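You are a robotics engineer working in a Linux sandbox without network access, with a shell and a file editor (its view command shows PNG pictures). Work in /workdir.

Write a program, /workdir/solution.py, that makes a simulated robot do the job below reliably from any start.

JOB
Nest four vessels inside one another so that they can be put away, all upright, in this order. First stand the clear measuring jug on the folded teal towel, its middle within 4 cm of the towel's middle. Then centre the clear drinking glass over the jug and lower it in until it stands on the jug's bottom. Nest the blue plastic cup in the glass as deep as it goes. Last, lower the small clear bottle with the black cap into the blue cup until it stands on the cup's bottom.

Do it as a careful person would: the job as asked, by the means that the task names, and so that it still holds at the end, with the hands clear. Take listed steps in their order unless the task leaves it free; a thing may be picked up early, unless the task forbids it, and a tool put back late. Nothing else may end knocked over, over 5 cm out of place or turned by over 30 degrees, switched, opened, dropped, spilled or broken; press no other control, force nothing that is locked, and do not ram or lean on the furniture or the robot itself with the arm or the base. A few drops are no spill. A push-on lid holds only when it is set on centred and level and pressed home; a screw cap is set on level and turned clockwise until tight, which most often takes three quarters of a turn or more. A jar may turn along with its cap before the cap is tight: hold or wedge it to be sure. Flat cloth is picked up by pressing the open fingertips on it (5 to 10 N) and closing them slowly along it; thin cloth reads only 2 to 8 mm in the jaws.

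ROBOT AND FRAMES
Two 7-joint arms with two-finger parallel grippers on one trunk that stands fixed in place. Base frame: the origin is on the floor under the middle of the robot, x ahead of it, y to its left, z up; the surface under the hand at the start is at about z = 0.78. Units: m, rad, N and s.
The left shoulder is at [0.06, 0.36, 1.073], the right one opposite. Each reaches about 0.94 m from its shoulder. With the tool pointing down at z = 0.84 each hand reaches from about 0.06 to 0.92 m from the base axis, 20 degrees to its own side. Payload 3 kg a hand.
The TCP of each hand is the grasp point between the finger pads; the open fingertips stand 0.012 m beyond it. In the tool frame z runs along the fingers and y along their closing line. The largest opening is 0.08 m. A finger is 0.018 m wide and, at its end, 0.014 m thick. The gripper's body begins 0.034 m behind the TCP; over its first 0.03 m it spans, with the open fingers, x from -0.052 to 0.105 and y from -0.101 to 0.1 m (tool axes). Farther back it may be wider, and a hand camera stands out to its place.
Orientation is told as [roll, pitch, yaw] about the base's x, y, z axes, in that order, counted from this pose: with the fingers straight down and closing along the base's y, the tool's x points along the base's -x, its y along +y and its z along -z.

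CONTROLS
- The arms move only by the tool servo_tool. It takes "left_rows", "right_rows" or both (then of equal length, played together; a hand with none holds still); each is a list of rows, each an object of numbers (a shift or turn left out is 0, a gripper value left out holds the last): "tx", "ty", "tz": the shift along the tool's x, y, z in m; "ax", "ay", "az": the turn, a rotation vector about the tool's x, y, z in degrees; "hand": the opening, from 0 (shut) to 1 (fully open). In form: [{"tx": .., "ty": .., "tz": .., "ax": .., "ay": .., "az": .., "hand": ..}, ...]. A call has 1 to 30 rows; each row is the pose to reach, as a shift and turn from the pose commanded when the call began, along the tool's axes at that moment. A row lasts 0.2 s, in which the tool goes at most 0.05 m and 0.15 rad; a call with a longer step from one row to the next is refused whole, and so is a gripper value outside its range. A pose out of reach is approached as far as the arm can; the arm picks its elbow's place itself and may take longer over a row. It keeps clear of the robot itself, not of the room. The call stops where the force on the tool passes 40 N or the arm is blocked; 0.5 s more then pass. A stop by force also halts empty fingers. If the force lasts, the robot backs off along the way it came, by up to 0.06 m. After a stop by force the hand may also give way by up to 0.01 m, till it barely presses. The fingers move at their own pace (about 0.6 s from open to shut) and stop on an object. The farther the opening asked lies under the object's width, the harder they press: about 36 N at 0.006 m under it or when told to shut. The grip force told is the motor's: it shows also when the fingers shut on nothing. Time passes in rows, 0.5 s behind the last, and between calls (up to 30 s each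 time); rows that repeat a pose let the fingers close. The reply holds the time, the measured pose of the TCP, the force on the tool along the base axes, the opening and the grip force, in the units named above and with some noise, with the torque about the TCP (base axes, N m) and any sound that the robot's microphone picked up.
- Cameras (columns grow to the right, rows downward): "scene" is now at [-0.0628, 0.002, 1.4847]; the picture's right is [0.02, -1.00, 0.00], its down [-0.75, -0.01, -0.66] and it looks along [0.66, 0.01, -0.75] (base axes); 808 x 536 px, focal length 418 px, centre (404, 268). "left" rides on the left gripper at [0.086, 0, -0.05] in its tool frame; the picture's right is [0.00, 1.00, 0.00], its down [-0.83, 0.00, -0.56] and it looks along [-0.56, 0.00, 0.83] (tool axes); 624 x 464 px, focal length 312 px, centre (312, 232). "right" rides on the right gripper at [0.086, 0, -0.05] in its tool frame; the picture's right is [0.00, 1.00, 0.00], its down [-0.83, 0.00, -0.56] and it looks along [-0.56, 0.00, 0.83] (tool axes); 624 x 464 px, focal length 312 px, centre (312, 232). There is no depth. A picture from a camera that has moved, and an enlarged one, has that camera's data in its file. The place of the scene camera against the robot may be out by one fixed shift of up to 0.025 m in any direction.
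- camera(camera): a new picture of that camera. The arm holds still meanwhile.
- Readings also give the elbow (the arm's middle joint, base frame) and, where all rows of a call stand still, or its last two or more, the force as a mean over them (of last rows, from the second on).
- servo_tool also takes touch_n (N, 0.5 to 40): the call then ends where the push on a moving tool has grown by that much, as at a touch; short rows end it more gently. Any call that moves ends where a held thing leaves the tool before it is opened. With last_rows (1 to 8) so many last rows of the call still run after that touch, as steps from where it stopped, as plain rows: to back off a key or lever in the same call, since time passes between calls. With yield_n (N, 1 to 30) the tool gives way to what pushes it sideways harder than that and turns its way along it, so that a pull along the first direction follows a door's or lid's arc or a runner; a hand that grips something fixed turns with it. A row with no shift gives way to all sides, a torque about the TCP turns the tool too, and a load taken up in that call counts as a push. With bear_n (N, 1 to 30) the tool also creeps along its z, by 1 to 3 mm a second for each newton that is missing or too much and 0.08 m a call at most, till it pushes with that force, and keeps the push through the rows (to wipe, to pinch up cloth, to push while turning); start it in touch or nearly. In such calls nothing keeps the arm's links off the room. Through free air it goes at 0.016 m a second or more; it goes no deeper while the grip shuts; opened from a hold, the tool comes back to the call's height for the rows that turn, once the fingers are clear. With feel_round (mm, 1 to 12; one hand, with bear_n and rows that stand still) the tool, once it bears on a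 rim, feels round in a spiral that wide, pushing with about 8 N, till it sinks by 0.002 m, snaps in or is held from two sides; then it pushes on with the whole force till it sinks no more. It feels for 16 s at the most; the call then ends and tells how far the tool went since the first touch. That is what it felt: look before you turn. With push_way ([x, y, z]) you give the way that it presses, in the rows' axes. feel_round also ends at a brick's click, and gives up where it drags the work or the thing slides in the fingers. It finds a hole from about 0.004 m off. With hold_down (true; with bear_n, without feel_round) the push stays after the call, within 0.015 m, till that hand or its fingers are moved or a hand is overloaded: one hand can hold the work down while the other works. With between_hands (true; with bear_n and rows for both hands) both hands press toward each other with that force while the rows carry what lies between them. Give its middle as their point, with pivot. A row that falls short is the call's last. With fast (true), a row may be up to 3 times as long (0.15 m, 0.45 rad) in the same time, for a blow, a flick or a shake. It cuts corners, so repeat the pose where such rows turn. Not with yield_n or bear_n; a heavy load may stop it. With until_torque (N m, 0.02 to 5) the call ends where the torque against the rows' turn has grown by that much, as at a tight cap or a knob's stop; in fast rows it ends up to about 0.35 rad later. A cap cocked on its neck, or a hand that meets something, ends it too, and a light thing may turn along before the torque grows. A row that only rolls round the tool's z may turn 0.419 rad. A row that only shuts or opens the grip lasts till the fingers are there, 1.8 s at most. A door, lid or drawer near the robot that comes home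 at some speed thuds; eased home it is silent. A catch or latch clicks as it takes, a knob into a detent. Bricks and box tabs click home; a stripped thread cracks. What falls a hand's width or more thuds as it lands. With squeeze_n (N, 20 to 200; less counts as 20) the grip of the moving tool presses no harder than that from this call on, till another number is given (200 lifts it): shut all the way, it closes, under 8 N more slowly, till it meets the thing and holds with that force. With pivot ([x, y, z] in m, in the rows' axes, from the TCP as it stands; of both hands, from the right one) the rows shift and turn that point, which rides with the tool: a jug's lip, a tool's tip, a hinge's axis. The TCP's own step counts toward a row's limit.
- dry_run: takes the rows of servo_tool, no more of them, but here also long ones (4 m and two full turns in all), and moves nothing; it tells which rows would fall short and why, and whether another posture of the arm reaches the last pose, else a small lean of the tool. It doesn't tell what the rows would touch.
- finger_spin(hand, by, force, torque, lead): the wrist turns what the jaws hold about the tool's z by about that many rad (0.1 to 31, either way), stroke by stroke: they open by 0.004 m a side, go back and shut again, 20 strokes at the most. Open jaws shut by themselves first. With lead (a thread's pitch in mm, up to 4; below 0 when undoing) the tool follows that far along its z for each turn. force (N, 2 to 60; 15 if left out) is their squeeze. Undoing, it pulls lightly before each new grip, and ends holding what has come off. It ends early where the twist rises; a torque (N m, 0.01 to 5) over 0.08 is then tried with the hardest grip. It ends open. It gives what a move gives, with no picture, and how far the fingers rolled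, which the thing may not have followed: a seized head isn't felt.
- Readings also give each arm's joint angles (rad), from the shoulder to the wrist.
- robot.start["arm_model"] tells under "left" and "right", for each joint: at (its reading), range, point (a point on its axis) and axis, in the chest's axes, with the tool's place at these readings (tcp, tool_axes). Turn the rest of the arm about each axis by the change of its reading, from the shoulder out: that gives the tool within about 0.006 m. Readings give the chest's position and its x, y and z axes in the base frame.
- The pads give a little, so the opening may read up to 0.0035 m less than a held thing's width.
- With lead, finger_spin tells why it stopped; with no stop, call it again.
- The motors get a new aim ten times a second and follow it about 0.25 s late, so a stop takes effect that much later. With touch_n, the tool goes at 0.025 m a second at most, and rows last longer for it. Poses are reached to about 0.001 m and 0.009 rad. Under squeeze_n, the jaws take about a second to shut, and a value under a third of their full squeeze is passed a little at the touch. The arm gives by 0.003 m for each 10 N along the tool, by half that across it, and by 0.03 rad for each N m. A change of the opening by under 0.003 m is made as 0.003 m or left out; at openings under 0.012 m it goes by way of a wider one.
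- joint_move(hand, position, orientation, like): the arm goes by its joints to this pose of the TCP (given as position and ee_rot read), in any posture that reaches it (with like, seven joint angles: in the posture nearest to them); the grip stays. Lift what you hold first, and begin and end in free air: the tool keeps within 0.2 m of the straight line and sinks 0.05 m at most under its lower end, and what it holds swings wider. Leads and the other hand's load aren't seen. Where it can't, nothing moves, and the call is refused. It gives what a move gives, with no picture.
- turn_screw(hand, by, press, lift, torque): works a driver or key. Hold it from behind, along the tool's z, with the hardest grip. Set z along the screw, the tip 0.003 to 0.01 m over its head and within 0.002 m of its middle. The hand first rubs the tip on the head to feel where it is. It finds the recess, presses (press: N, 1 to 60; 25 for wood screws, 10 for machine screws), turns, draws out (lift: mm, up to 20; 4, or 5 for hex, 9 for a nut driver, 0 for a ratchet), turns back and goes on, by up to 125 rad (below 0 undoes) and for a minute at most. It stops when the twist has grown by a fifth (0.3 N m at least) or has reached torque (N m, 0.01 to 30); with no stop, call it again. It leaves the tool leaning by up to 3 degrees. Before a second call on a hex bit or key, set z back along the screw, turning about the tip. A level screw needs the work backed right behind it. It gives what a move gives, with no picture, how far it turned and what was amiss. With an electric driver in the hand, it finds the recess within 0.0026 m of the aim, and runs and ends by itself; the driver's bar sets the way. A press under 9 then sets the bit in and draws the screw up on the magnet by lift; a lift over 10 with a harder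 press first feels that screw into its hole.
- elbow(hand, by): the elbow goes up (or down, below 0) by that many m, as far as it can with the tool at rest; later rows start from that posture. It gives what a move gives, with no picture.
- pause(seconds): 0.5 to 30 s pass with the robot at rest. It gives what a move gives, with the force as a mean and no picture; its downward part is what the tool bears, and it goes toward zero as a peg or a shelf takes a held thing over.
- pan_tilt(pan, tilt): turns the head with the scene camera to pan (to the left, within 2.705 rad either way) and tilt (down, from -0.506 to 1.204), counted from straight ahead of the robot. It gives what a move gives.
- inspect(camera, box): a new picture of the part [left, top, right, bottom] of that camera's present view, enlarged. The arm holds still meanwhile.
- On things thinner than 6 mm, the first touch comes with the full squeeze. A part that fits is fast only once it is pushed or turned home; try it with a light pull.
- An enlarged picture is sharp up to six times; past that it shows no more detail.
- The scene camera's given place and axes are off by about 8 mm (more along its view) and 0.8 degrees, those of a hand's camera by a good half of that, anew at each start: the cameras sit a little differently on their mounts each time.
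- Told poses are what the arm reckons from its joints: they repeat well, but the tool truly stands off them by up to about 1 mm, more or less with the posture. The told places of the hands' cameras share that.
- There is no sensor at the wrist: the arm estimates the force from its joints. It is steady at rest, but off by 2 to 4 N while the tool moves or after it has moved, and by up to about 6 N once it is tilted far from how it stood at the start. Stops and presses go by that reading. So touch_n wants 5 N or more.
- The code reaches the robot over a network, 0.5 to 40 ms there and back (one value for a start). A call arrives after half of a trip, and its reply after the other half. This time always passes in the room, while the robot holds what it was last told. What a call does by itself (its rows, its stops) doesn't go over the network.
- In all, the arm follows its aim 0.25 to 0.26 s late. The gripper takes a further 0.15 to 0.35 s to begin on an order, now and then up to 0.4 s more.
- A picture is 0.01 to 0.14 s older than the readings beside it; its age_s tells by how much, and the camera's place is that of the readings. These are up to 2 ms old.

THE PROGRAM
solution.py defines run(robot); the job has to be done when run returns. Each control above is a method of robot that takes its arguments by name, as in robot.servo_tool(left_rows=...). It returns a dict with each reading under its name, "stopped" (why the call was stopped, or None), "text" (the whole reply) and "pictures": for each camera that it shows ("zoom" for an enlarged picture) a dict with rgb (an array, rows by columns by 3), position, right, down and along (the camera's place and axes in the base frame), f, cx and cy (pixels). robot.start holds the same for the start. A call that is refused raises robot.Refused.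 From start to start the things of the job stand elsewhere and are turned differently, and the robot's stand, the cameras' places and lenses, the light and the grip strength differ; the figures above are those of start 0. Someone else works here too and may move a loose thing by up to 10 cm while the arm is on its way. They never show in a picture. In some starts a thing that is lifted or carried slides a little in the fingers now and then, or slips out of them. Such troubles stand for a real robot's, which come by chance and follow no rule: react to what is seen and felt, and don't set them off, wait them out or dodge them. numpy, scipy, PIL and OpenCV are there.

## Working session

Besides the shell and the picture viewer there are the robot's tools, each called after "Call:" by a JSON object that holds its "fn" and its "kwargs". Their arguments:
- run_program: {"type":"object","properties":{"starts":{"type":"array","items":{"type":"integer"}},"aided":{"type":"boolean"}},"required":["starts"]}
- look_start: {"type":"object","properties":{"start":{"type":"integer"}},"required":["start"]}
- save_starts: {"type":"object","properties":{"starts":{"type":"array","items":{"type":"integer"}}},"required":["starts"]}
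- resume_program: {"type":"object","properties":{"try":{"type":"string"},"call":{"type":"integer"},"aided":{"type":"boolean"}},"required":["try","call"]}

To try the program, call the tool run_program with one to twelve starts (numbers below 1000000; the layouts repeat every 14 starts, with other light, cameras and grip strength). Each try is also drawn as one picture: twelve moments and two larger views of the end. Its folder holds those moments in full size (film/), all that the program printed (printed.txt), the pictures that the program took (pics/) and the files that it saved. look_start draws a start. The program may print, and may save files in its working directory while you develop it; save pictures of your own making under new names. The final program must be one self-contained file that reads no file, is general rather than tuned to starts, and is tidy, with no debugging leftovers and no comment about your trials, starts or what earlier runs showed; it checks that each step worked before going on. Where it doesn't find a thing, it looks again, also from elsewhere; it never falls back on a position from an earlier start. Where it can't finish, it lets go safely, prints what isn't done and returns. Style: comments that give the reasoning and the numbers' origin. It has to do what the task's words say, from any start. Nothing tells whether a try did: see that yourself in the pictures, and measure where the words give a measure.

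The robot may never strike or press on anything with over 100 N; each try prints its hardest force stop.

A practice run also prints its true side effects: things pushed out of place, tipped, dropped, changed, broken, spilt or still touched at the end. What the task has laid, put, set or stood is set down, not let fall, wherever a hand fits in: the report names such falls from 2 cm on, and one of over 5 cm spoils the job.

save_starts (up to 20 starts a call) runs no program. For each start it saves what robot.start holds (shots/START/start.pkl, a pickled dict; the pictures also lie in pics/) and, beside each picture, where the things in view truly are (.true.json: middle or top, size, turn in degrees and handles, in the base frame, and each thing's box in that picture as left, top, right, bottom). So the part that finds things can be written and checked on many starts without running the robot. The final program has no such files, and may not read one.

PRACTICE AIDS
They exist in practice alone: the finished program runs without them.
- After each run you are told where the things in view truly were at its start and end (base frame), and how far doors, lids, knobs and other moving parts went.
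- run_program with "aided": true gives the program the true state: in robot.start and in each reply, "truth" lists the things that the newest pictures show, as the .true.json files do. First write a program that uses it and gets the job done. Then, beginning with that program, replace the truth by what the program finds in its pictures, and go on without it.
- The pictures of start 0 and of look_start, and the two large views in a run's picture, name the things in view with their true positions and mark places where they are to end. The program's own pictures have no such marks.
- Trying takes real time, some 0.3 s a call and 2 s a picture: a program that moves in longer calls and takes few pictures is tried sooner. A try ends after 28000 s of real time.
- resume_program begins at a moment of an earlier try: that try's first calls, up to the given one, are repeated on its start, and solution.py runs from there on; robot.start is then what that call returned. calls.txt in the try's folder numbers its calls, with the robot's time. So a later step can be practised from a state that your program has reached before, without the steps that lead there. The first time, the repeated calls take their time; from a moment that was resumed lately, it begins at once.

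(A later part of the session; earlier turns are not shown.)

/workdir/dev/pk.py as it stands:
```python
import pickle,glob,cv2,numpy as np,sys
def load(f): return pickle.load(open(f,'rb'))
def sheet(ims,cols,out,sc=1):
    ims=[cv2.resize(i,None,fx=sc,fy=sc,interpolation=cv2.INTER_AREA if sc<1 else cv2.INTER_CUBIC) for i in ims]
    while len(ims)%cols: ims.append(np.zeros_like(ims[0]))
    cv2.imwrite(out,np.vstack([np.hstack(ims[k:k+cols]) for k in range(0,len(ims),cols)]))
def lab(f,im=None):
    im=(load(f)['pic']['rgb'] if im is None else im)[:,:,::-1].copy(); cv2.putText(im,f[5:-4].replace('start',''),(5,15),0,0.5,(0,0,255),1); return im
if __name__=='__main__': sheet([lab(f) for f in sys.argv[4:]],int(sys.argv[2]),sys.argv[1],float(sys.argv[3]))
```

View /tmp/m1.png

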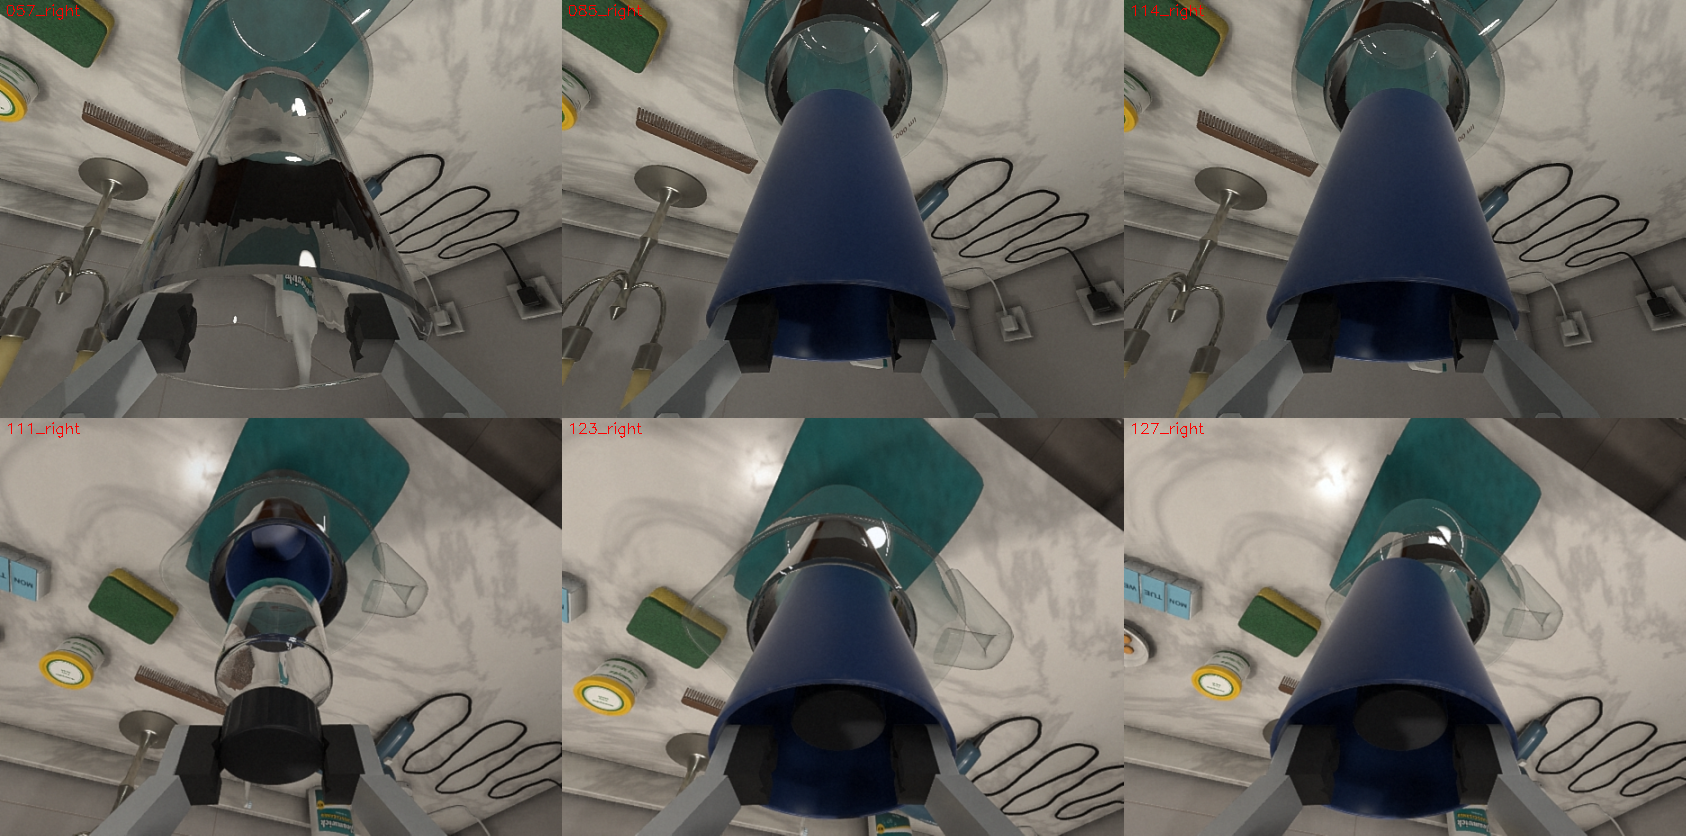

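```bash
cd /workdir && grep -n "bottle" dev/collect.py | head -20; sed -n '/def run/,$p' dev/collect.py | tail -60; for d in runs/008_start*; do echo $d; ls $d | tr '\n' ' ' | cut -c1-200; echo; tail -n 12 $d/printed.txt | cut -c1-220; done
```

```text
92:    for i,(name,H,wg,depth,rec,floor) in enumerate((('tooth glass',0.13,0.056,0.016,JUG,0.004),('plastic cup',0.10,0.042,0.009,'tooth glass',0.011),('travel bottle',0.081,0.0,0.008,'plastic cup',0.004))):
        if np.linalg.norm(jug_axis()-J)>0.004: log('MOVED'); continue
        L.move(g+Z*0.055,R,w=0.02)
        st=L.move(g,R,step=0.02,touch_n=8)
        if att==0: L.grip(0.05); L.grip(0.056); L.grip(0.062)
        if L.grip(0.08)<0.075:
            L.shot('jugheld',[JUG])
            st=L.move(g+Z*0.08,R,step=0.02); L.shot('juglift',[JUG])
            R2=facing('left',W,lean); g2=W+R2@R.T@off
            if not st: st=L.move(*((g2+Z*0.025,R2)),step=0.03)
            if not st:
                L.shot('jugarrive',[JUG,TOW])
                L.move(g2-Z*0.01,R2,step=0.004,touch_n=7); L.grip(0.03)
                L.move(*easy('left',L.pose()[0]+Z*0.07,lean),step=0.02); break
        log('SLIP'); L.grip(0.03); L.move(L.pose()[0]+Z*0.1,R); L.shot('slip',[JUG])
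    L.move(*easy('left',[*W[:2],1.08]),w=0.08); L.shot('nestL',[JUG])
    L.move([0.55,0.4,1.2],down(0))
    a=Rr
    a.move(*easy('right',[*W[:2],1.12])); a.move(*easy('right',[*W[:2],1.04])); a.shot('nest0',[JUG])
    for i,(name,H,wg,depth,rec,floor) in enumerate((('tooth glass',0.13,0.056,0.016,JUG,0.004),('plastic cup',0.10,0.042,0.009,'tooth glass',0.011),('travel bottle',0.081,0.0,0.008,'plastic cup',0.004))):
      for att in range(5):
        if T[name]['tilt']>20: log('TIPPED'); return
        Nn=foot(rec); rim=0.98
        top=np.array([*T[name]['centre'][:2],0.78+H]); ntop=Nn+Z*(floor+H)
        lean=max(need('right',top),need('right',ntop+Z*0.01))
        log(name,'lean',np.degrees(lean))
        R=facing('right',top,lean); tip=lambda R:-0.012*R[:,2]
        g=top-Z*depth+tip(R)
        a.move(*easy('right',[*g[:2],1.04]),w=0.08); a.shot('high%d'%i,[name])
        a.move(*easy('right',g+Z*0.055,lean)); a.shot('hover%d'%i,[name])
        if np.linalg.norm(np.array(T[name]['centre'][:2])-top[:2])>0.003: log('MOVED'); continue
        a.move(g+Z*0.025,R,w=0.015 if wg else 0.05)
        a.move(g,R,step=0.01,touch_n=10)
        a.grip(wg); a.shot('held%d'%i,[name])
        def pose_for(bottom):
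            Q=facing('right',bottom,lean)
            for ex in np.radians(np.arange(0,25,0.5)):
                R1=facing('right',bottom,lean+ex); p=bottom+R1@Q.T@(Z*(H-depth)+tip(Q))
                if stretch('right',p,R1)<LIM: break
            return p,R1
        B=top-Z*H; st=None
        for bot in (B+Z*0.03,B+Z*(rim+0.015-0.78),np.array([*Nn[:2],rim+0.015])):
            st=a.move(*pose_for(bot),step=0.03)
            if st: break
        a.shot('arrive%d'%i,[name,rec])
        if not st:
            Nn=foot(rec)
            for z in (rim+0.005,rim-0.05,ntop[2]-H+0.035):
                st=a.move(*pose_for(np.array([*Nn[:2],z])),step=0.01,touch_n=8)
                if st: break
            if not st:
                a.shot('deep%d'%i,[name,rec])
                st=a.move(*pose_for(np.array([*Nn[:2],ntop[2]-H-0.005])),step=0.003,touch_n=7)
            a.shot('down%d'%i,[name,rec]); log('FALL',name,round(T[name]['centre'][2]-T[name]['size'][2]/2-(ntop[2]-H),3),'tip',np.round(a.pose()[0]-tip(a.pose()[1]),4))
            if not wg: a.grip(0.036)
            a.grip(0.02)
            a.move(a.pose()[0]+Z*0.03,step=0.01)
            a.move(*easy('right',[*Nn[:2],1.04]),step=0.02); a.grip(0.08); a.shot('nest%d'%(i+1),[name,rec,JUG])
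            a.move(*easy('right',[*Nn[:2],1.11])); a.shot('nesthigh%d'%(i+1)); break
        log('SLIP'); robot.pause(seconds=1); a.shot('slip',[name])
    log('END')
runs/008_start0
01_survey.pkl 02_survey.pkl 03_fing.pkl 04_survey.pkl 05_calib.pkl 06_calib.pkl 07_survey.pkl 08_survey.pkl 09_fing.pkl 10_survey.pkl 11_calib.pkl 12_calib.pkl 13_towel.pkl 14_jugtop.pkl 15_jughover.p

runs/008_start10
01_survey.pkl 02_survey.pkl 03_fing.pkl 04_survey.pkl 05_calib.pkl 06_calib.pkl 07_survey.pkl 08_survey.pkl 09_fing.pkl 10_survey.pkl 11_calib.pkl 12_calib.pkl 13_towel.pkl 14_jugtop.pkl 15_jughover.p

runs/008_start13
01_survey.pkl 02_survey.pkl 03_fing.pkl 04_survey.pkl 05_calib.pkl 06_calib.pkl 07_survey.pkl 08_survey.pkl 09_fing.pkl 10_survey.pkl 11_calib.pkl 12_calib.pkl 13_towel.pkl 14_jugtop.pkl 15_jughover.p

runs/008_start4
01_survey.pkl 02_survey.pkl 03_fing.pkl 04_survey.pkl 05_calib.pkl 06_calib.pkl 07_survey.pkl 08_survey.pkl 09_fing.pkl 10_survey.pkl 11_calib.pkl 12_calib.pkl 13_towel.pkl 14_jugtop.pkl 15_jughover.p

runs/008_start7
01_survey.pkl 02_survey.pkl 03_fing.pkl 04_survey.pkl 05_calib.pkl 06_calib.pkl 07_survey.pkl 08_survey.pkl 09_fing.pkl 10_survey.pkl 11_calib.pkl 12_calib.pkl 13_towel.pkl 14_jugtop.pkl 15_jughover.p
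```

```bash
cd /workdir && sed -n 1,60p dev/collect.py | cut -c1-220; ls runs/008_start0/ | grep -v pkl; for d in runs/008_start* runs/007_start*; do echo $d; grep -A4 "FALL travel" $d/log.txt | cut -c1-220;  done
```

```text
import numpy as np, pickle
from scipy.spatial.transform import Rotation as Rot
R0 = np.diag([-1.0, 1.0, -1.0]); Z=np.array([0,0,1.0])
LOG=open('log.txt','w')
def log(*a): print(*a,file=LOG,flush=True)
def rot_of(rpy): return Rot.from_euler('xyz', rpy).as_matrix() @ R0
def down(yaw=0, pitch=0, roll=0): return rot_of([roll,pitch,yaw])
def U(a): return np.array([np.cos(a),np.sin(a),0.0])
SH={'left':np.array([0.06,0.36,1.073]),'right':np.array([0.06,-0.36,1.073])}
def stretch(h,p,R):
    z=R[:,2]; v=p-0.207*z-SH[h]; a=v@z; return np.hypot(a,np.linalg.norm(v-a*z)-0.088)
def facing(h,p,lean): return down(np.arctan2(*(p-SH[h])[1::-1]),-lean)
LIM=0.712
def need(h,p):
    for l in np.radians(np.arange(0,45)):
        if stretch(h,p,facing(h,p,l))<LIM: return l
    return l
def easy(h,p,l=0):
    p=np.array(p,float); return p,facing(h,p,max(l,need(h,p)))
T={}; N=[0]
def upd(r):
    t=r.get('truth') or []
    for x in (t['things'] if isinstance(t,dict) else t): T[x['name']]=x
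class Arm:
    def __init__(s,robot,h): s.r=robot; s.h=h; s.last=robot.start
    def pose(s): return np.array(s.last[s.h+'_position']),rot_of(s.last[s.h+'_ee_rot'])
    def move(s,p,R=None,w=None,step=0.04,**kw):
        p0,Q0=s.pose(); R=Q0 if R is None else R; p=np.array(p,float)
        rv=Rot.from_matrix(Q0.T@R).as_rotvec()
        n=min(30,max(1,int(np.ceil(max(np.linalg.norm(p-p0)/step,np.linalg.norm(rv)/0.14)))))
        rows=[]
        for k in range(1,n+1):
            row=dict(zip(('tx','ty','tz','ax','ay','az'),map(float,[*(Q0.T@(p-p0)*k/n),*np.degrees(rv*k/n)])))
            if w is not None: row['hand']=w/0.08
            rows.append(row)
        s.last=r=s.r.servo_tool(**{s.h+'_rows':rows},**kw); h=s.h
        e=s.pose()[0]-p
        log(h,'to',np.round(p,4),'err',np.round(e*1e3,1),'F',r[h+'_contact_force'],'w',r[h+'_width'],'t',r['t'],(r['stopped'] or '')[:90])
        if not r['stopped'] and np.linalg.norm(e)>0.006: log('SHORT',stretch(h,p,R),r['text'][:400])
        return r['stopped']
    def grip(s,w,**kw):
        s.last=r=s.r.servo_tool(**{s.h+'_rows':[{'hand':w/0.08}]},**kw)
        log('grip',w,r[s.h+'_width'],r[s.h+'_finger_force'],r[s.h+'_contact_force'],'t',r['t'],r['stopped']); return r[s.h+'_width']
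    def shot(s,name,names=(),box=None):
        r=s.r.inspect(camera=s.h,box=box) if box else s.r.camera(camera=s.h); upd(r); N[0]+=1
        pickle.dump(dict(pic=r['pictures']['zoom' if box else s.h],truth=dict(T),side=s.h,rd={k:v for k,v in r.items() if k not in('pictures','truth')}),open(f'{N[0]:02d}_{name}.pkl','wb'))
        for n in names: t=T[n]; log('    ',name,n,t['centre'],'yaw',t['yaw'],'tilt',t['tilt'])
def jug_axis():
    t=T['measuring jug']; c=np.array(t['centre'])-0.0145*U(np.radians(t['yaw'])); c[2]-=0.0725; return c
def foot(n): return jug_axis() if 'jug' in n else np.array(T[n]['centre'])-Z*T[n]['size'][2]/2
def run(robot):
    upd(robot.start); T0={k:v['centre'] for k,v in T.items()}
    L,Rr=Arm(robot,'left'),Arm(robot,'right')
    for a,sg in ((L,1),(Rr,-1)):
        a.move([0.62,sg*0.5,1.17],down(0),w=0.08); a.shot('survey')
        a.move([0.62,sg*0.35,1.17],down(0)); a.shot('survey')
        a.grip(0.02); a.shot('fing'); a.grip(0.08)
        a.move([0.62,sg*0.2,1.17],down(0)); a.shot('survey')
        a.move([0.68,sg*0.2,1.12],down(sg*0.9)); a.shot('calib')
        a.move([0.68,sg*0.5,1.12],down(-sg*0.8,-0.3)); a.shot('calib')
calls.txt
film
film.png
log.txt
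pics
printed.txt
solution.py
runs/008_start0
FALL travel bottle 0.012 tip [0.6515 0.1337 0.9383]
grip 0.036 0.0321 0.1 [1.7, 2.3, 2.5] t 164.7 None
grip 0.02 0.0319 34.7 [1.7, 1.4, 1.9] t 165.8 None
right to [0.6508 0.1326 0.9808] err [ 0.   0.2 -0.3] F [0.6, 1.9, -0.7] w 0.0319 t 167.2 
right to [0.651 0.133 1.04 ] err [-0.4  0.2 -0.3] F [-0.2, 0.7, 0.4] w 0.0319 t 168.3 
runs/008_start10
FALL travel bottle 0.013 tip [0.7696 0.0147 0.9398]
grip 0.036 0.0322 0.2 [1.8, -1.0, 0.7] t 157.3 None
grip 0.02 0.0314 38.1 [0.5, -0.5, 0.3] t 158.4 None
right to [0.769  0.0142 0.9818] err [ 0.1 -0.6 -1.2] F [1.7, -0.2, -0.9] w 0.0314 t 159.7 
right to [0.77  0.015 1.04 ] err [-0.3  0.6  0.4] F [1.5, -0.4, -1.8] w 0.0314 t 160.9 
runs/008_start13
FALL travel bottle 0.01 tip [ 0.7639 -0.0405  0.9372]
grip 0.036 0.0331 0.2 [-0.6, 1.1, 3.1] t 161.2 None
grip 0.02 0.0202 0.0 [1.0, 1.8, 0.0] t 162.9 None
right to [ 0.7633 -0.0408  0.9791] err [ 0.1 -0.2 -0.2] F [1.4, 1.4, -2.2] w 0.0202 t 164.2 
right to [ 0.763 -0.041  1.04 ] err [-0.4  0.2  0.1] F [0.4, 0.9, -0.5] w 0.0202 t 165.6 
runs/008_start4
FALL travel bottle 0.012 tip [0.6733 0.1068 0.9393]
grip 0.036 0.032 0.0 [0.5, 1.3, 1.5] t 165.3 None
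grip 0.02 0.0317 21.8 [0.7, 1.2, 1.4] t 166.7 None
right to [0.6732 0.1059 0.9815] err [-0.6 -0.1  0. ] F [0.5, 0.9, -0.2] w 0.0317 t 168.0 
right to [0.673 0.106 1.04 ] err [ 0.2  0.2 -1.2] F [0.4, -0.8, 0.3] w 0.0317 t 169.1 
runs/008_start7
FALL travel bottle 0.012 tip [ 0.7224 -0.0027  0.9386]
grip 0.036 0.0322 0.1 [-0.5, -0.4, 1.3] t 157.4 None
grip 0.02 0.0318 30.4 [-0.7, -0.2, 1.2] t 158.8 None
right to [ 0.7223 -0.0029  0.9806] err [ 0.2 -0.6 -0.1] F [-0.7, 0.0, -0.8] w 0.0318 t 160.2 
right to [ 0.722 -0.003  1.04 ] err [-0.6  0.8 -0.6] F [-0.4, 0.6, -1.1] w 0.0318 t 161.3 
runs/007_start0
runs/007_start1
FALL travel bottle 0.012 tip [0.7467 0.0055 0.9392]
grip 0.036 0.0321 0.0 [-0.8, -2.6, 0.0] t 157.4 None
grip 0.02 0.0317 32.3 [-1.0, -2.5, 0.2] t 158.3 None
right to [0.7469 0.0053 0.9812] err [-0.6  0.8  0.7] F [-0.1, 0.3, -2.7] w 0.0317 t 159.6 
right to [0.747 0.005 1.04 ] err [ 0.1 -0.5 -0.6] F [-1.0, -2.1, -1.7] w 0.0317 t 160.8 
runs/007_start2
FALL travel bottle 0.012 tip [0.7166 0.0483 0.9385]
grip 0.036 0.0322 0.0 [3.9, 1.4, 3.3] t 154.0 None
grip 0.02 0.0318 23.0 [3.5, 1.1, 3.1] t 155.2 None
right to [0.7167 0.0483 0.9804] err [-0.4  0.1  0.1] F [2.6, 1.0, 1.0] w 0.0318 t 156.5 
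right to [0.716 0.048 1.04 ] err [-0.7  0.3 -0.3] F [1.3, 0.6, 0.4] w 0.0318 t 157.6 
runs/007_start3
FALL travel bottle 0.012 tip [0.7017 0.0548 0.9392]
grip 0.036 0.0323 0.1 [0.2, -1.2, 0.3] t 162.6 None
grip 0.02 0.0319 19.5 [0.0, 0.1, 0.4] t 164.1 None
right to [0.7008 0.0546 0.9811] err [0.2 0.5 0.8] F [-1.1, 0.3, -3.5] w 0.0319 t 165.4 
right to [0.701 0.055 1.04 ] err [-0.5 -0.3 -1.2] F [-1.8, -0.8, -1.1] w 0.0319 t 166.6 
runs/007_start4
runs/007_start5
FALL travel bottle 0.011 tip [0.7251 0.0051 0.9379]
grip 0.036 0.032 0.1 [0.9, 1.3, 0.2] t 148.0 None
grip 0.02 0.0319 22.4 [0.9, 1.2, 0.3] t 148.9 None
right to [0.7251 0.0051 0.98  ] err [ 0.  -0.4  0.4] F [1.1, 1.3, -3.0] w 0.0318 t 150.2 
right to [0.725 0.005 1.04 ] err [ 0.1 -0.4 -1.9] F [0.3, 2.2, -2.1] w 0.0318 t 151.3 
runs/007_start8
FALL travel bottle 0.014 tip [0.781  0.027  0.9408]
grip 0.036 0.0328 0.0 [0.0, 0.9, 3.3] t 158.6 None
grip 0.02 0.032 30.0 [0.5, 0.4, 2.0] t 159.8 None
right to [0.7795 0.0264 0.9825] err [ 0.1 -0.4 -1.1] F [0.5, -0.2, -2.0] w 0.032 t 161.1 
right to [0.781 0.027 1.04 ] err [ 0.1 -0.3 -0.1] F [-0.3, 0.3, -2.0] w 0.032 t 162.3 
```

```bash
cd /workdir && tail -n 22 runs/008_start0/calls.txt | cut -c1-260; echo; sed -n 110,126p runs/009_start19/calls.txt | cut -c1-260
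```

```text
109 144.1 s servo_tool
110 145.6 s servo_tool
111 147.3 s servo_tool
112 147.3 s camera
113 148.4 s servo_tool
114 150.3 s servo_tool
115 154.4 s servo_tool
116 154.4 s camera
117 155.3 s servo_tool
118 158.1 s servo_tool
119 160.2 s servo_tool
120 160.3 s camera
121 163.2 s servo_tool
122 163.2 s camera
123 164.7 s servo_tool
124 165.8 s servo_tool
125 167.2 s servo_tool
126 168.3 s servo_tool
127 169.8 s servo_tool
128 169.9 s camera
129 170.8 s servo_tool
130 170.9 s camera

110 163.4 s camera
111 165.0 s servo_tool
112 165.9 s servo_tool
113 167.6 s servo_tool
114 167.6 s camera
115 173.2 s servo_tool
116 175.0 s servo_tool
117 175.7 s servo_tool
118 175.7 s camera
119 181.5 s servo_tool
120 185.0 s servo_tool
121 186.3 s servo_tool
122 187.7 s servo_tool
123 188.6 s servo_tool
124 189.3 s servo_tool
125 190.8 s servo_tool
126 190.9 s camera
```

```bash
cd /workdir && sed -n 84,112p runs/009_start19/calls.txt | tr '\n' ';'; echo; head -3 runs/009_start19/calls.txt; sed -n 116,134p runs/009_start19/log.txt | grep -o "t [0-9.]*" | tr '\n' ' '
```

```text
84 126.7 s camera;85 127.9 s servo_tool;86 128.8 s servo_tool;87 130.2 s servo_tool;88 130.2 s camera;89 131.4 s servo_tool;90 133.5 s servo_tool;91 137.2 s servo_tool;92 137.2 s camera;93 143.1 s servo_tool;94 146.0 s servo_tool;95 147.1 s servo_tool;96 148.2 s servo_tool;97 149.5 s servo_tool;98 150.8 s servo_tool;99 151.9 s servo_tool;100 152.7 s servo_tool;101 158.2 s servo_tool;102 158.2 s camera;103 159.2 s servo_tool;104 159.9 s servo_tool;105 159.9 s camera;106 161.4 s servo_tool;107 162.2 s servo_tool;108 162.2 s camera;109 163.4 s servo_tool;110 163.4 s camera;111 165.0 s servo_tool;112 165.9 s servo_tool;
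1 1.4 s servo_tool
2 1.4 s camera
3 2.7 s servo_tool
t  t 126.7 t  t 127.9 t  t 128.8 t  t 130.2 t  t 131.4 t  t 133.5 t  t 137.2 t  t 143.1 t  t 146.0 t  t  t 147.1 t  t 148.2 t  t 149.5 
```

```bash
cd /workdir && cat > solution.py <<'EOF'
import numpy as np
def run(robot):
    def show(tag, r):
        print(tag, 'tipz %.4f' % (r['right_position'][2]-0.012), 'w', r['right_width'], 'ff', r['right_finger_force'], 'F', r['right_contact_force'], r['t'], r['stopped'])
        return r
    def truth():
        r = robot.camera(camera='right'); t = r['truth']; t = t['things'] if isinstance(t, dict) else t
        print('    ', [(x['name'][:10], x['centre']) for x in t if x['name'] in ('tooth glass','plastic cup','travel bottle')])
    S = lambda **k: robot.servo_tool(right_rows=[k])
    show('start', robot.start); truth()
    show('up3', S(tz=-0.003)); truth()
    show('open', S(hand=0.0356/0.08)); truth()
    show('shut', S(hand=0.02/0.08)); truth()
    for k in range(6):
        show('open.037', S(hand=0.037/0.08))
        show('open.041', S(hand=0.041/0.08)); truth()
        show('shut', S(hand=0.02/0.08))
        show('up2', S(tz=-0.002))
EOF
```

```text
(no output)
```

Call:
{"fn": "resume_program", "kwargs": {"try": "runs/009_start19", "call": 94, "aided": true}}

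```text
start 19: the program ran to its end; ended at 194 s after 37 calls; force stops 0; side effects: none; picture: runs/010_start19/film.png
truly, at the start (base frame, m): measuring jug middle [0.827, 0.288, 0.852], turned 170.0 degrees; folded hand towel middle [0.73, 0.004, 0.807], turned 175.0 degrees; tooth glass middle [0.804, -0.206, 0.845], turned 28.0 degrees; plastic cup middle [0.846, -0.404, 0.83], turned 179.0 degrees; travel bottle middle [0.71, -0.35, 0.819], turned 180.0 degrees; travel bottle cap middle [0.71, -0.35, 0.854], turned 180.0 degrees
truly, at the end (base frame, m): measuring jug middle [0.725, 0.007, 0.908], turned 107.0 degrees; folded hand towel middle [0.73, 0.004, 0.807], turned 175.0 degrees; tooth glass middle [0.738, -0.012, 0.904], turned 46.0 degrees; plastic cup middle [0.738, -0.012, 0.9], turned -139.0 degrees; travel bottle middle [0.736, -0.011, 0.893], turned -156.0 degrees; travel bottle cap middle [0.736, -0.011, 0.928], turned -156.0 degrees; sponge middle [0.93, -0.13, 0.796]; monday lid middle [0.947, -0.26, 0.806], turned to -0.0 degrees (shut 0.0, open 115.0); electric toothbrush middle [1.028, 0.163, 0.795], turned -80.0 degrees; tuesday lid middle [0.947, -0.29, 0.806], turned to -0.0 degrees (shut 0.0, open 115.0); comb middle [1.08, -0.02, 0.782], turned -96.0 degrees; lid middle [1.06, -0.19, 0.828], turned -90.0 degrees; clay mask jar middle [1.06, -0.19, 0.805], turned -90.0 degrees; wednesday lid middle [0.947, -0.32, 0.806], turned to -0.0 degrees (shut 0.0, open 115.0); thursday lid middle [0.947, -0.35, 0.806], turned to -0.0 degrees (shut 0.0, open 115.0); weekly pill box middle [0.95, -0.35, 0.792], turned 180.0 degrees
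truly, parts that move: dryer switch slides from 0 (shut) to 12 (open) mm: 0 at the start, 0 to 0 on the way, 0 at the end; left top drawer slides from 0 (shut) to 380 (open) mm: 0 at the start, 0 to 0 on the way, 0 at the end; monday lid turns from 0 (shut) to 115 (open) degrees: -0 at the start, -0 to -0 on the way, -0 at the end; tuesday lid turns from 0 (shut) to 115 (open) degrees: -0 at the start, -0 to -0 on the way, -0 at the end; wednesday lid turns from 0 (shut) to 115 (open) degrees: -0 at the start, -0 to -0 on the way, -0 at the end; thursday lid turns from 0 (shut) to 115 (open) degrees: -0 at the start, -0 to -0 on the way, -0 at the end; friday lid turns from 0 (shut) to 115 (open) degrees: -0 at the start, -0 to -0 on the way, -0 at the end; saturday lid turns from 0 (shut) to 115 (open) degrees: -0 at the start, -0 to -0 on the way, -0 at the end
 -0.007, 0.893])]
shut tipz 0.9418 w 0.0195 ff 0.1 F [-1.4, -0.9, 1.2] 149.5 None
     [('tooth glas', [0.735, -0.007, 0.904]), ('plastic cu', [0.735, -0.007, 0.9]), ('travel bot', [0.734, -0.007, 0.893])]
open.037 tipz 0.9418 w 0.035 ff 0.0 F [-1.6, -0.4, 1.3] 150.6 None
open.041 tipz 0.9418 w 0.0356 ff 0.0 F [-2.0, -0.2, 1.7] 156.2 None
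     [('tooth glas', [0.735, -0.008, 0.904]), ('plastic cu', [0.735, -0.008, 0.9]), ('travel bot', [0.734, -0.007, 0.893])]
shut tipz 0.9418 w 0.0196 ff 0.1 F [-2.0, -0.3, 1.7] 157.8 None
up2 tipz 0.9440 w 0.0196 ff 0.1 F [-2.0, 1.0, 1.8] 158.5 None
open.037 tipz 0.9439 w 0.0354 ff 0.1 F [-1.8, 0.8, 1.6] 159.6 None
open.041 tipz 0.9439 w 0.0367 ff 0.1 F [-1.7, 1.0, 1.8] 165.1 None
     [('tooth glas', [0.735, -0.008, 0.904]), ('plastic cu', [0.735, -0.008, 0.9]), ('travel bot', [0.734, -0.007, 0.893])]
shut tipz 0.9439 w 0.0198 ff 0.1 F [-1.8, 1.1, 1.9] 166.7 None
up2 tipz 0.9462 w 0.0198 ff 0.1 F [-0.9, 0.7, 0.8] 167.4 None
open.037 tipz 0.9461 w 0.0355 ff 0.1 F [0.0, 0.9, 1.1] 168.6 None
open.041 tipz 0.9461 w 0.0367 ff 0.0 F [0.2, 1.2, 1.3] 174.1 None
     [('tooth glas', [0.735, -0.008, 0.904]), ('plastic cu', [0.735, -0.008, 0.9]), ('travel bot', [0.734, -0.007, 0.893])]
shut tipz 0.9461 w 0.0196 ff 0.0 F [0.1, 1.2, 1.3] 175.7 None
up2 tipz 0.9480 w 0.0196 ff 0.1 F [-0.7, 0.6, 1.6] 176.4 None
open.037 tipz 0.9479 w 0.0355 ff 0.1 F [-0.6, 0.6, 1.7] 177.6 None
open.041 tipz 0.9479 w 0.0367 ff 0.1 F [-0.7, 0.4, 1.5] 183.1 None
     [('tooth glas', [0.735, -0.008, 0.904]), ('plastic cu', [0.735, -0.008, 0.9]), ('travel bot', [0.734, -0.007, 0.893])]
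shut tipz 0.9479 w 0.0199 ff 0.1 F [-0.7, 0.5, 1.6] 184.8 None
up2 tipz 0.9501 w 0.0199 ff 0.0 F [-0.4, -0.6, 1.6] 185.6 None
open.037 tipz 0.9504 w 0.0369 ff 0.1 F [-0.5, 0.0, 2.8] 186.7 None
open.041 tipz 0.9506 w 0.041 ff 0.1 F [-0.3, -0.2, 1.8] 187.6 None
     [('tooth glas', [0.736, -0.01, 0.904]), ('plastic cu', [0.736, -0.01, 0.9]), ('travel bot', [0.735, -0.009, 0.893])]
shut tipz 0.9503 w 0.0199 ff 0.1 F [-1.4, 1.9, 1.8] 188.8 None
up2 tipz 0.9523 w 0.0199 ff 0.0 F [0.4, 0.8, 1.5] 189.6 None
open.037 tipz 0.9523 w 0.0368 ff 0.1 F [0.6, 0.1, 1.6] 190.5 None
open.041 tipz 0.9523 w 0.0407 ff 0.1 F [0.7, 0.1, 2.1] 191.6 None
     [('tooth glas', [0.737, -0.011, 0.905]), ('plastic cu', [0.737, -0.011, 0.901]), ('travel bot', [0.736, -0.011, 0.894])]
shut tipz 0.9522 w 0.0198 ff 0.1 F [0.7, 1.2, 1.8] 192.8 None
up2 tipz 0.9542 w 0.0198 ff 0.1 F [-1.0, 1.3, 2.0] 193.5 None
```

```bash
cd /workdir && head -9 runs/010_start19/printed.txt | cut -c1-200
```

```text
start tipz 0.9390 w 0.0316 ff 38.2 F [-1.5, 0.0, 1.0] 146.0 stopped in row 12 (right hand): the force on the tool changed by as much as was asked; the commanded pose now lies on the row's line, as far
     [('tooth glas', [0.735, -0.007, 0.904]), ('plastic cu', [0.735, -0.007, 0.9]), ('travel bot', [0.735, -0.007, 0.905])]
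up3 tipz 0.9417 w 0.0316 ff 37.6 F [-0.3, 0.2, 0.5] 146.7 None
     [('tooth glas', [0.735, -0.007, 0.904]), ('plastic cu', [0.735, -0.007, 0.9]), ('travel bot', [0.735, -0.007, 0.908])]
open tipz 0.9413 w 0.0345 ff 0.0 F [-0.5, 0.2, -1.0] 147.9 None
     [('tooth glas', [0.735, -0.007, 0.904]), ('plastic cu', [0.735, -0.007, 0.9]), ('travel bot', [0.734, -0.007, 0.893])]
shut tipz 0.9418 w 0.0195 ff 0.1 F [-1.4, -0.9, 1.2] 149.5 None
     [('tooth glas', [0.735, -0.007, 0.904]), ('plastic cu', [0.735, -0.007, 0.9]), ('travel bot', [0.734, -0.007, 0.893])]
open.037 tipz 0.9418 w 0.035 ff 0.0 F [-1.6, -0.4, 1.3] 150.6 None
```

```bash
cd /workdir && cat /tmp/t.py dev/data.py | cut -c1-220; cp /tmp/t.py dev/t.py; python3 /tmp/t.py jug:arrive0:0.02:0 glass:arrive1:0.02:0 cup:arrive2:0.02:0 2>&1 | cut -c1-200
```

```text
import sys; sys.path.insert(0,'dev')
from data import *; from part1 import *
import part1, time
np.set_printoptions(linewidth=200,precision=1,suppress=True,floatmode='fixed',sign=' ')
V=dict(jug=JUG,glass=GLASS,cup=CUP,cap=BOTTLE)
try: X=pickle.load(open('/tmp/X2.pkl','rb'))
except:
    X={}
    for run in RUNS:
        fs=files(run,'survey')
        for side,sel in (('left',fs[:3]),('right',fs[3:])): X[run,side]=camera_error([load(f)['pic'] for f in sel]); assert X[run,side] is not None
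    pickle.dump(X,open('/tmp/X2.pkl','wb'))
for run in RUNS:
    o=[]
    for kn in sys.argv[1:]:
        k,ns,reach,rise=kn.split(':'); ds=[]
        for n in ns.split('+'):
            if n[:2] in('sL','sR'): fs=files(run,'survey'); ds+=[load(f) for f in (fs[:3] if n[1]=='L' else fs[3:])]
            else: ds+=[load(f) for f in files(run,n)[-1:]]
        if not ds: o.append('-'); continue
        vs=[View(d['pic'],X[run,d['side']]) for d in ds]; reach=float(reach); rise=float(rise); off=(np.random.rand(3)-.5)*[reach,reach,rise]
        if k=='towel': t=at_height(ds[0]['truth']['folded hand towel']['centre'],0.835); p=locate_towel(vs,t+off,reach)
        else: t=top(ds[0],k); p=locate(vs,V[k],t+off,reach,rise,hidden=0.9) if reach<0.3 else locate(vs,V[k],at_height([0.75,0],t[2]),(0.25,0.7),hidden=0.9)
        o.append((f'{((p-t)*1e3)[:3 if rise else 2]}' if p is not None else 'None')+f' {LAST[0]:.2f}')
    print(run[5:].ljust(11),' | '.join(o),flush=True)
import sys; sys.path.insert(0,'dev')
from pk import *
import os
RUNS=[r for r in sorted(glob.glob('runs/00[78]*')) if not r.endswith(('007_start0','007_start4'))]
def U(a): return np.array([np.cos(a),np.sin(a),0.0])
NAMES=dict(jug='measuring jug',glass='tooth glass',cup='plastic cup',cap='travel bottle cap')
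def top(d,k):
    t=d['truth'][NAMES[k]]; c=np.array(t['centre'],float)
    if k=='jug': c-=0.0145*U(np.radians(t['yaw']))
    c[2]=t['foot_top_z'][1]; return c
def files(run,*names): return [f for f in sorted(glob.glob(run+'/*.pkl')) if f[:-4].split('_')[-1] in names]
007_start1  [-1.5 -0.3] 0.57 | [-2.0  0.1] 0.49 | [-1.5 -1.5] 0.54
007_start2  [-1.1  1.7] 0.56 | [-0.3  2.3] 0.56 | [ 0.0  0.1] 0.53
007_start3  [-0.4  0.0] 0.60 | [ 0.4 -0.7] 0.55 | [-4.1 -0.6] 0.50
007_start5  [ 0.3 -0.6] 0.59 | [ 0.1 -0.3] 0.52 | [ 0.7 -1.0] 0.47
007_start8  [-2.1 -0.4] 0.54 | [-1.1  2.3] 0.49 | [-1.0  0.3] 0.61
008_start0  [ 0.3 -1.1] 0.66 | [-14.4 -15.0] 0.53 | [ 0.1 -1.0] 0.51
008_start10 [-0.2 -0.3] 0.53 | [ 0.8  0.5] 0.56 | [ 1.4  0.4] 0.59
008_start13 [-2.8  0.9] 0.54 | [-1.7 -0.3] 0.50 | [-4.0 -0.9] 0.62
008_start4  [-0.8 -0.4] 0.52 | [ 0.9 -0.5] 0.52 | [-0.5  0.4] 0.53
008_start7  [-1.6 -3.0] 0.54 | [-0.7 -1.7] 0.47 | [-0.1 -2.3] 0.53
```

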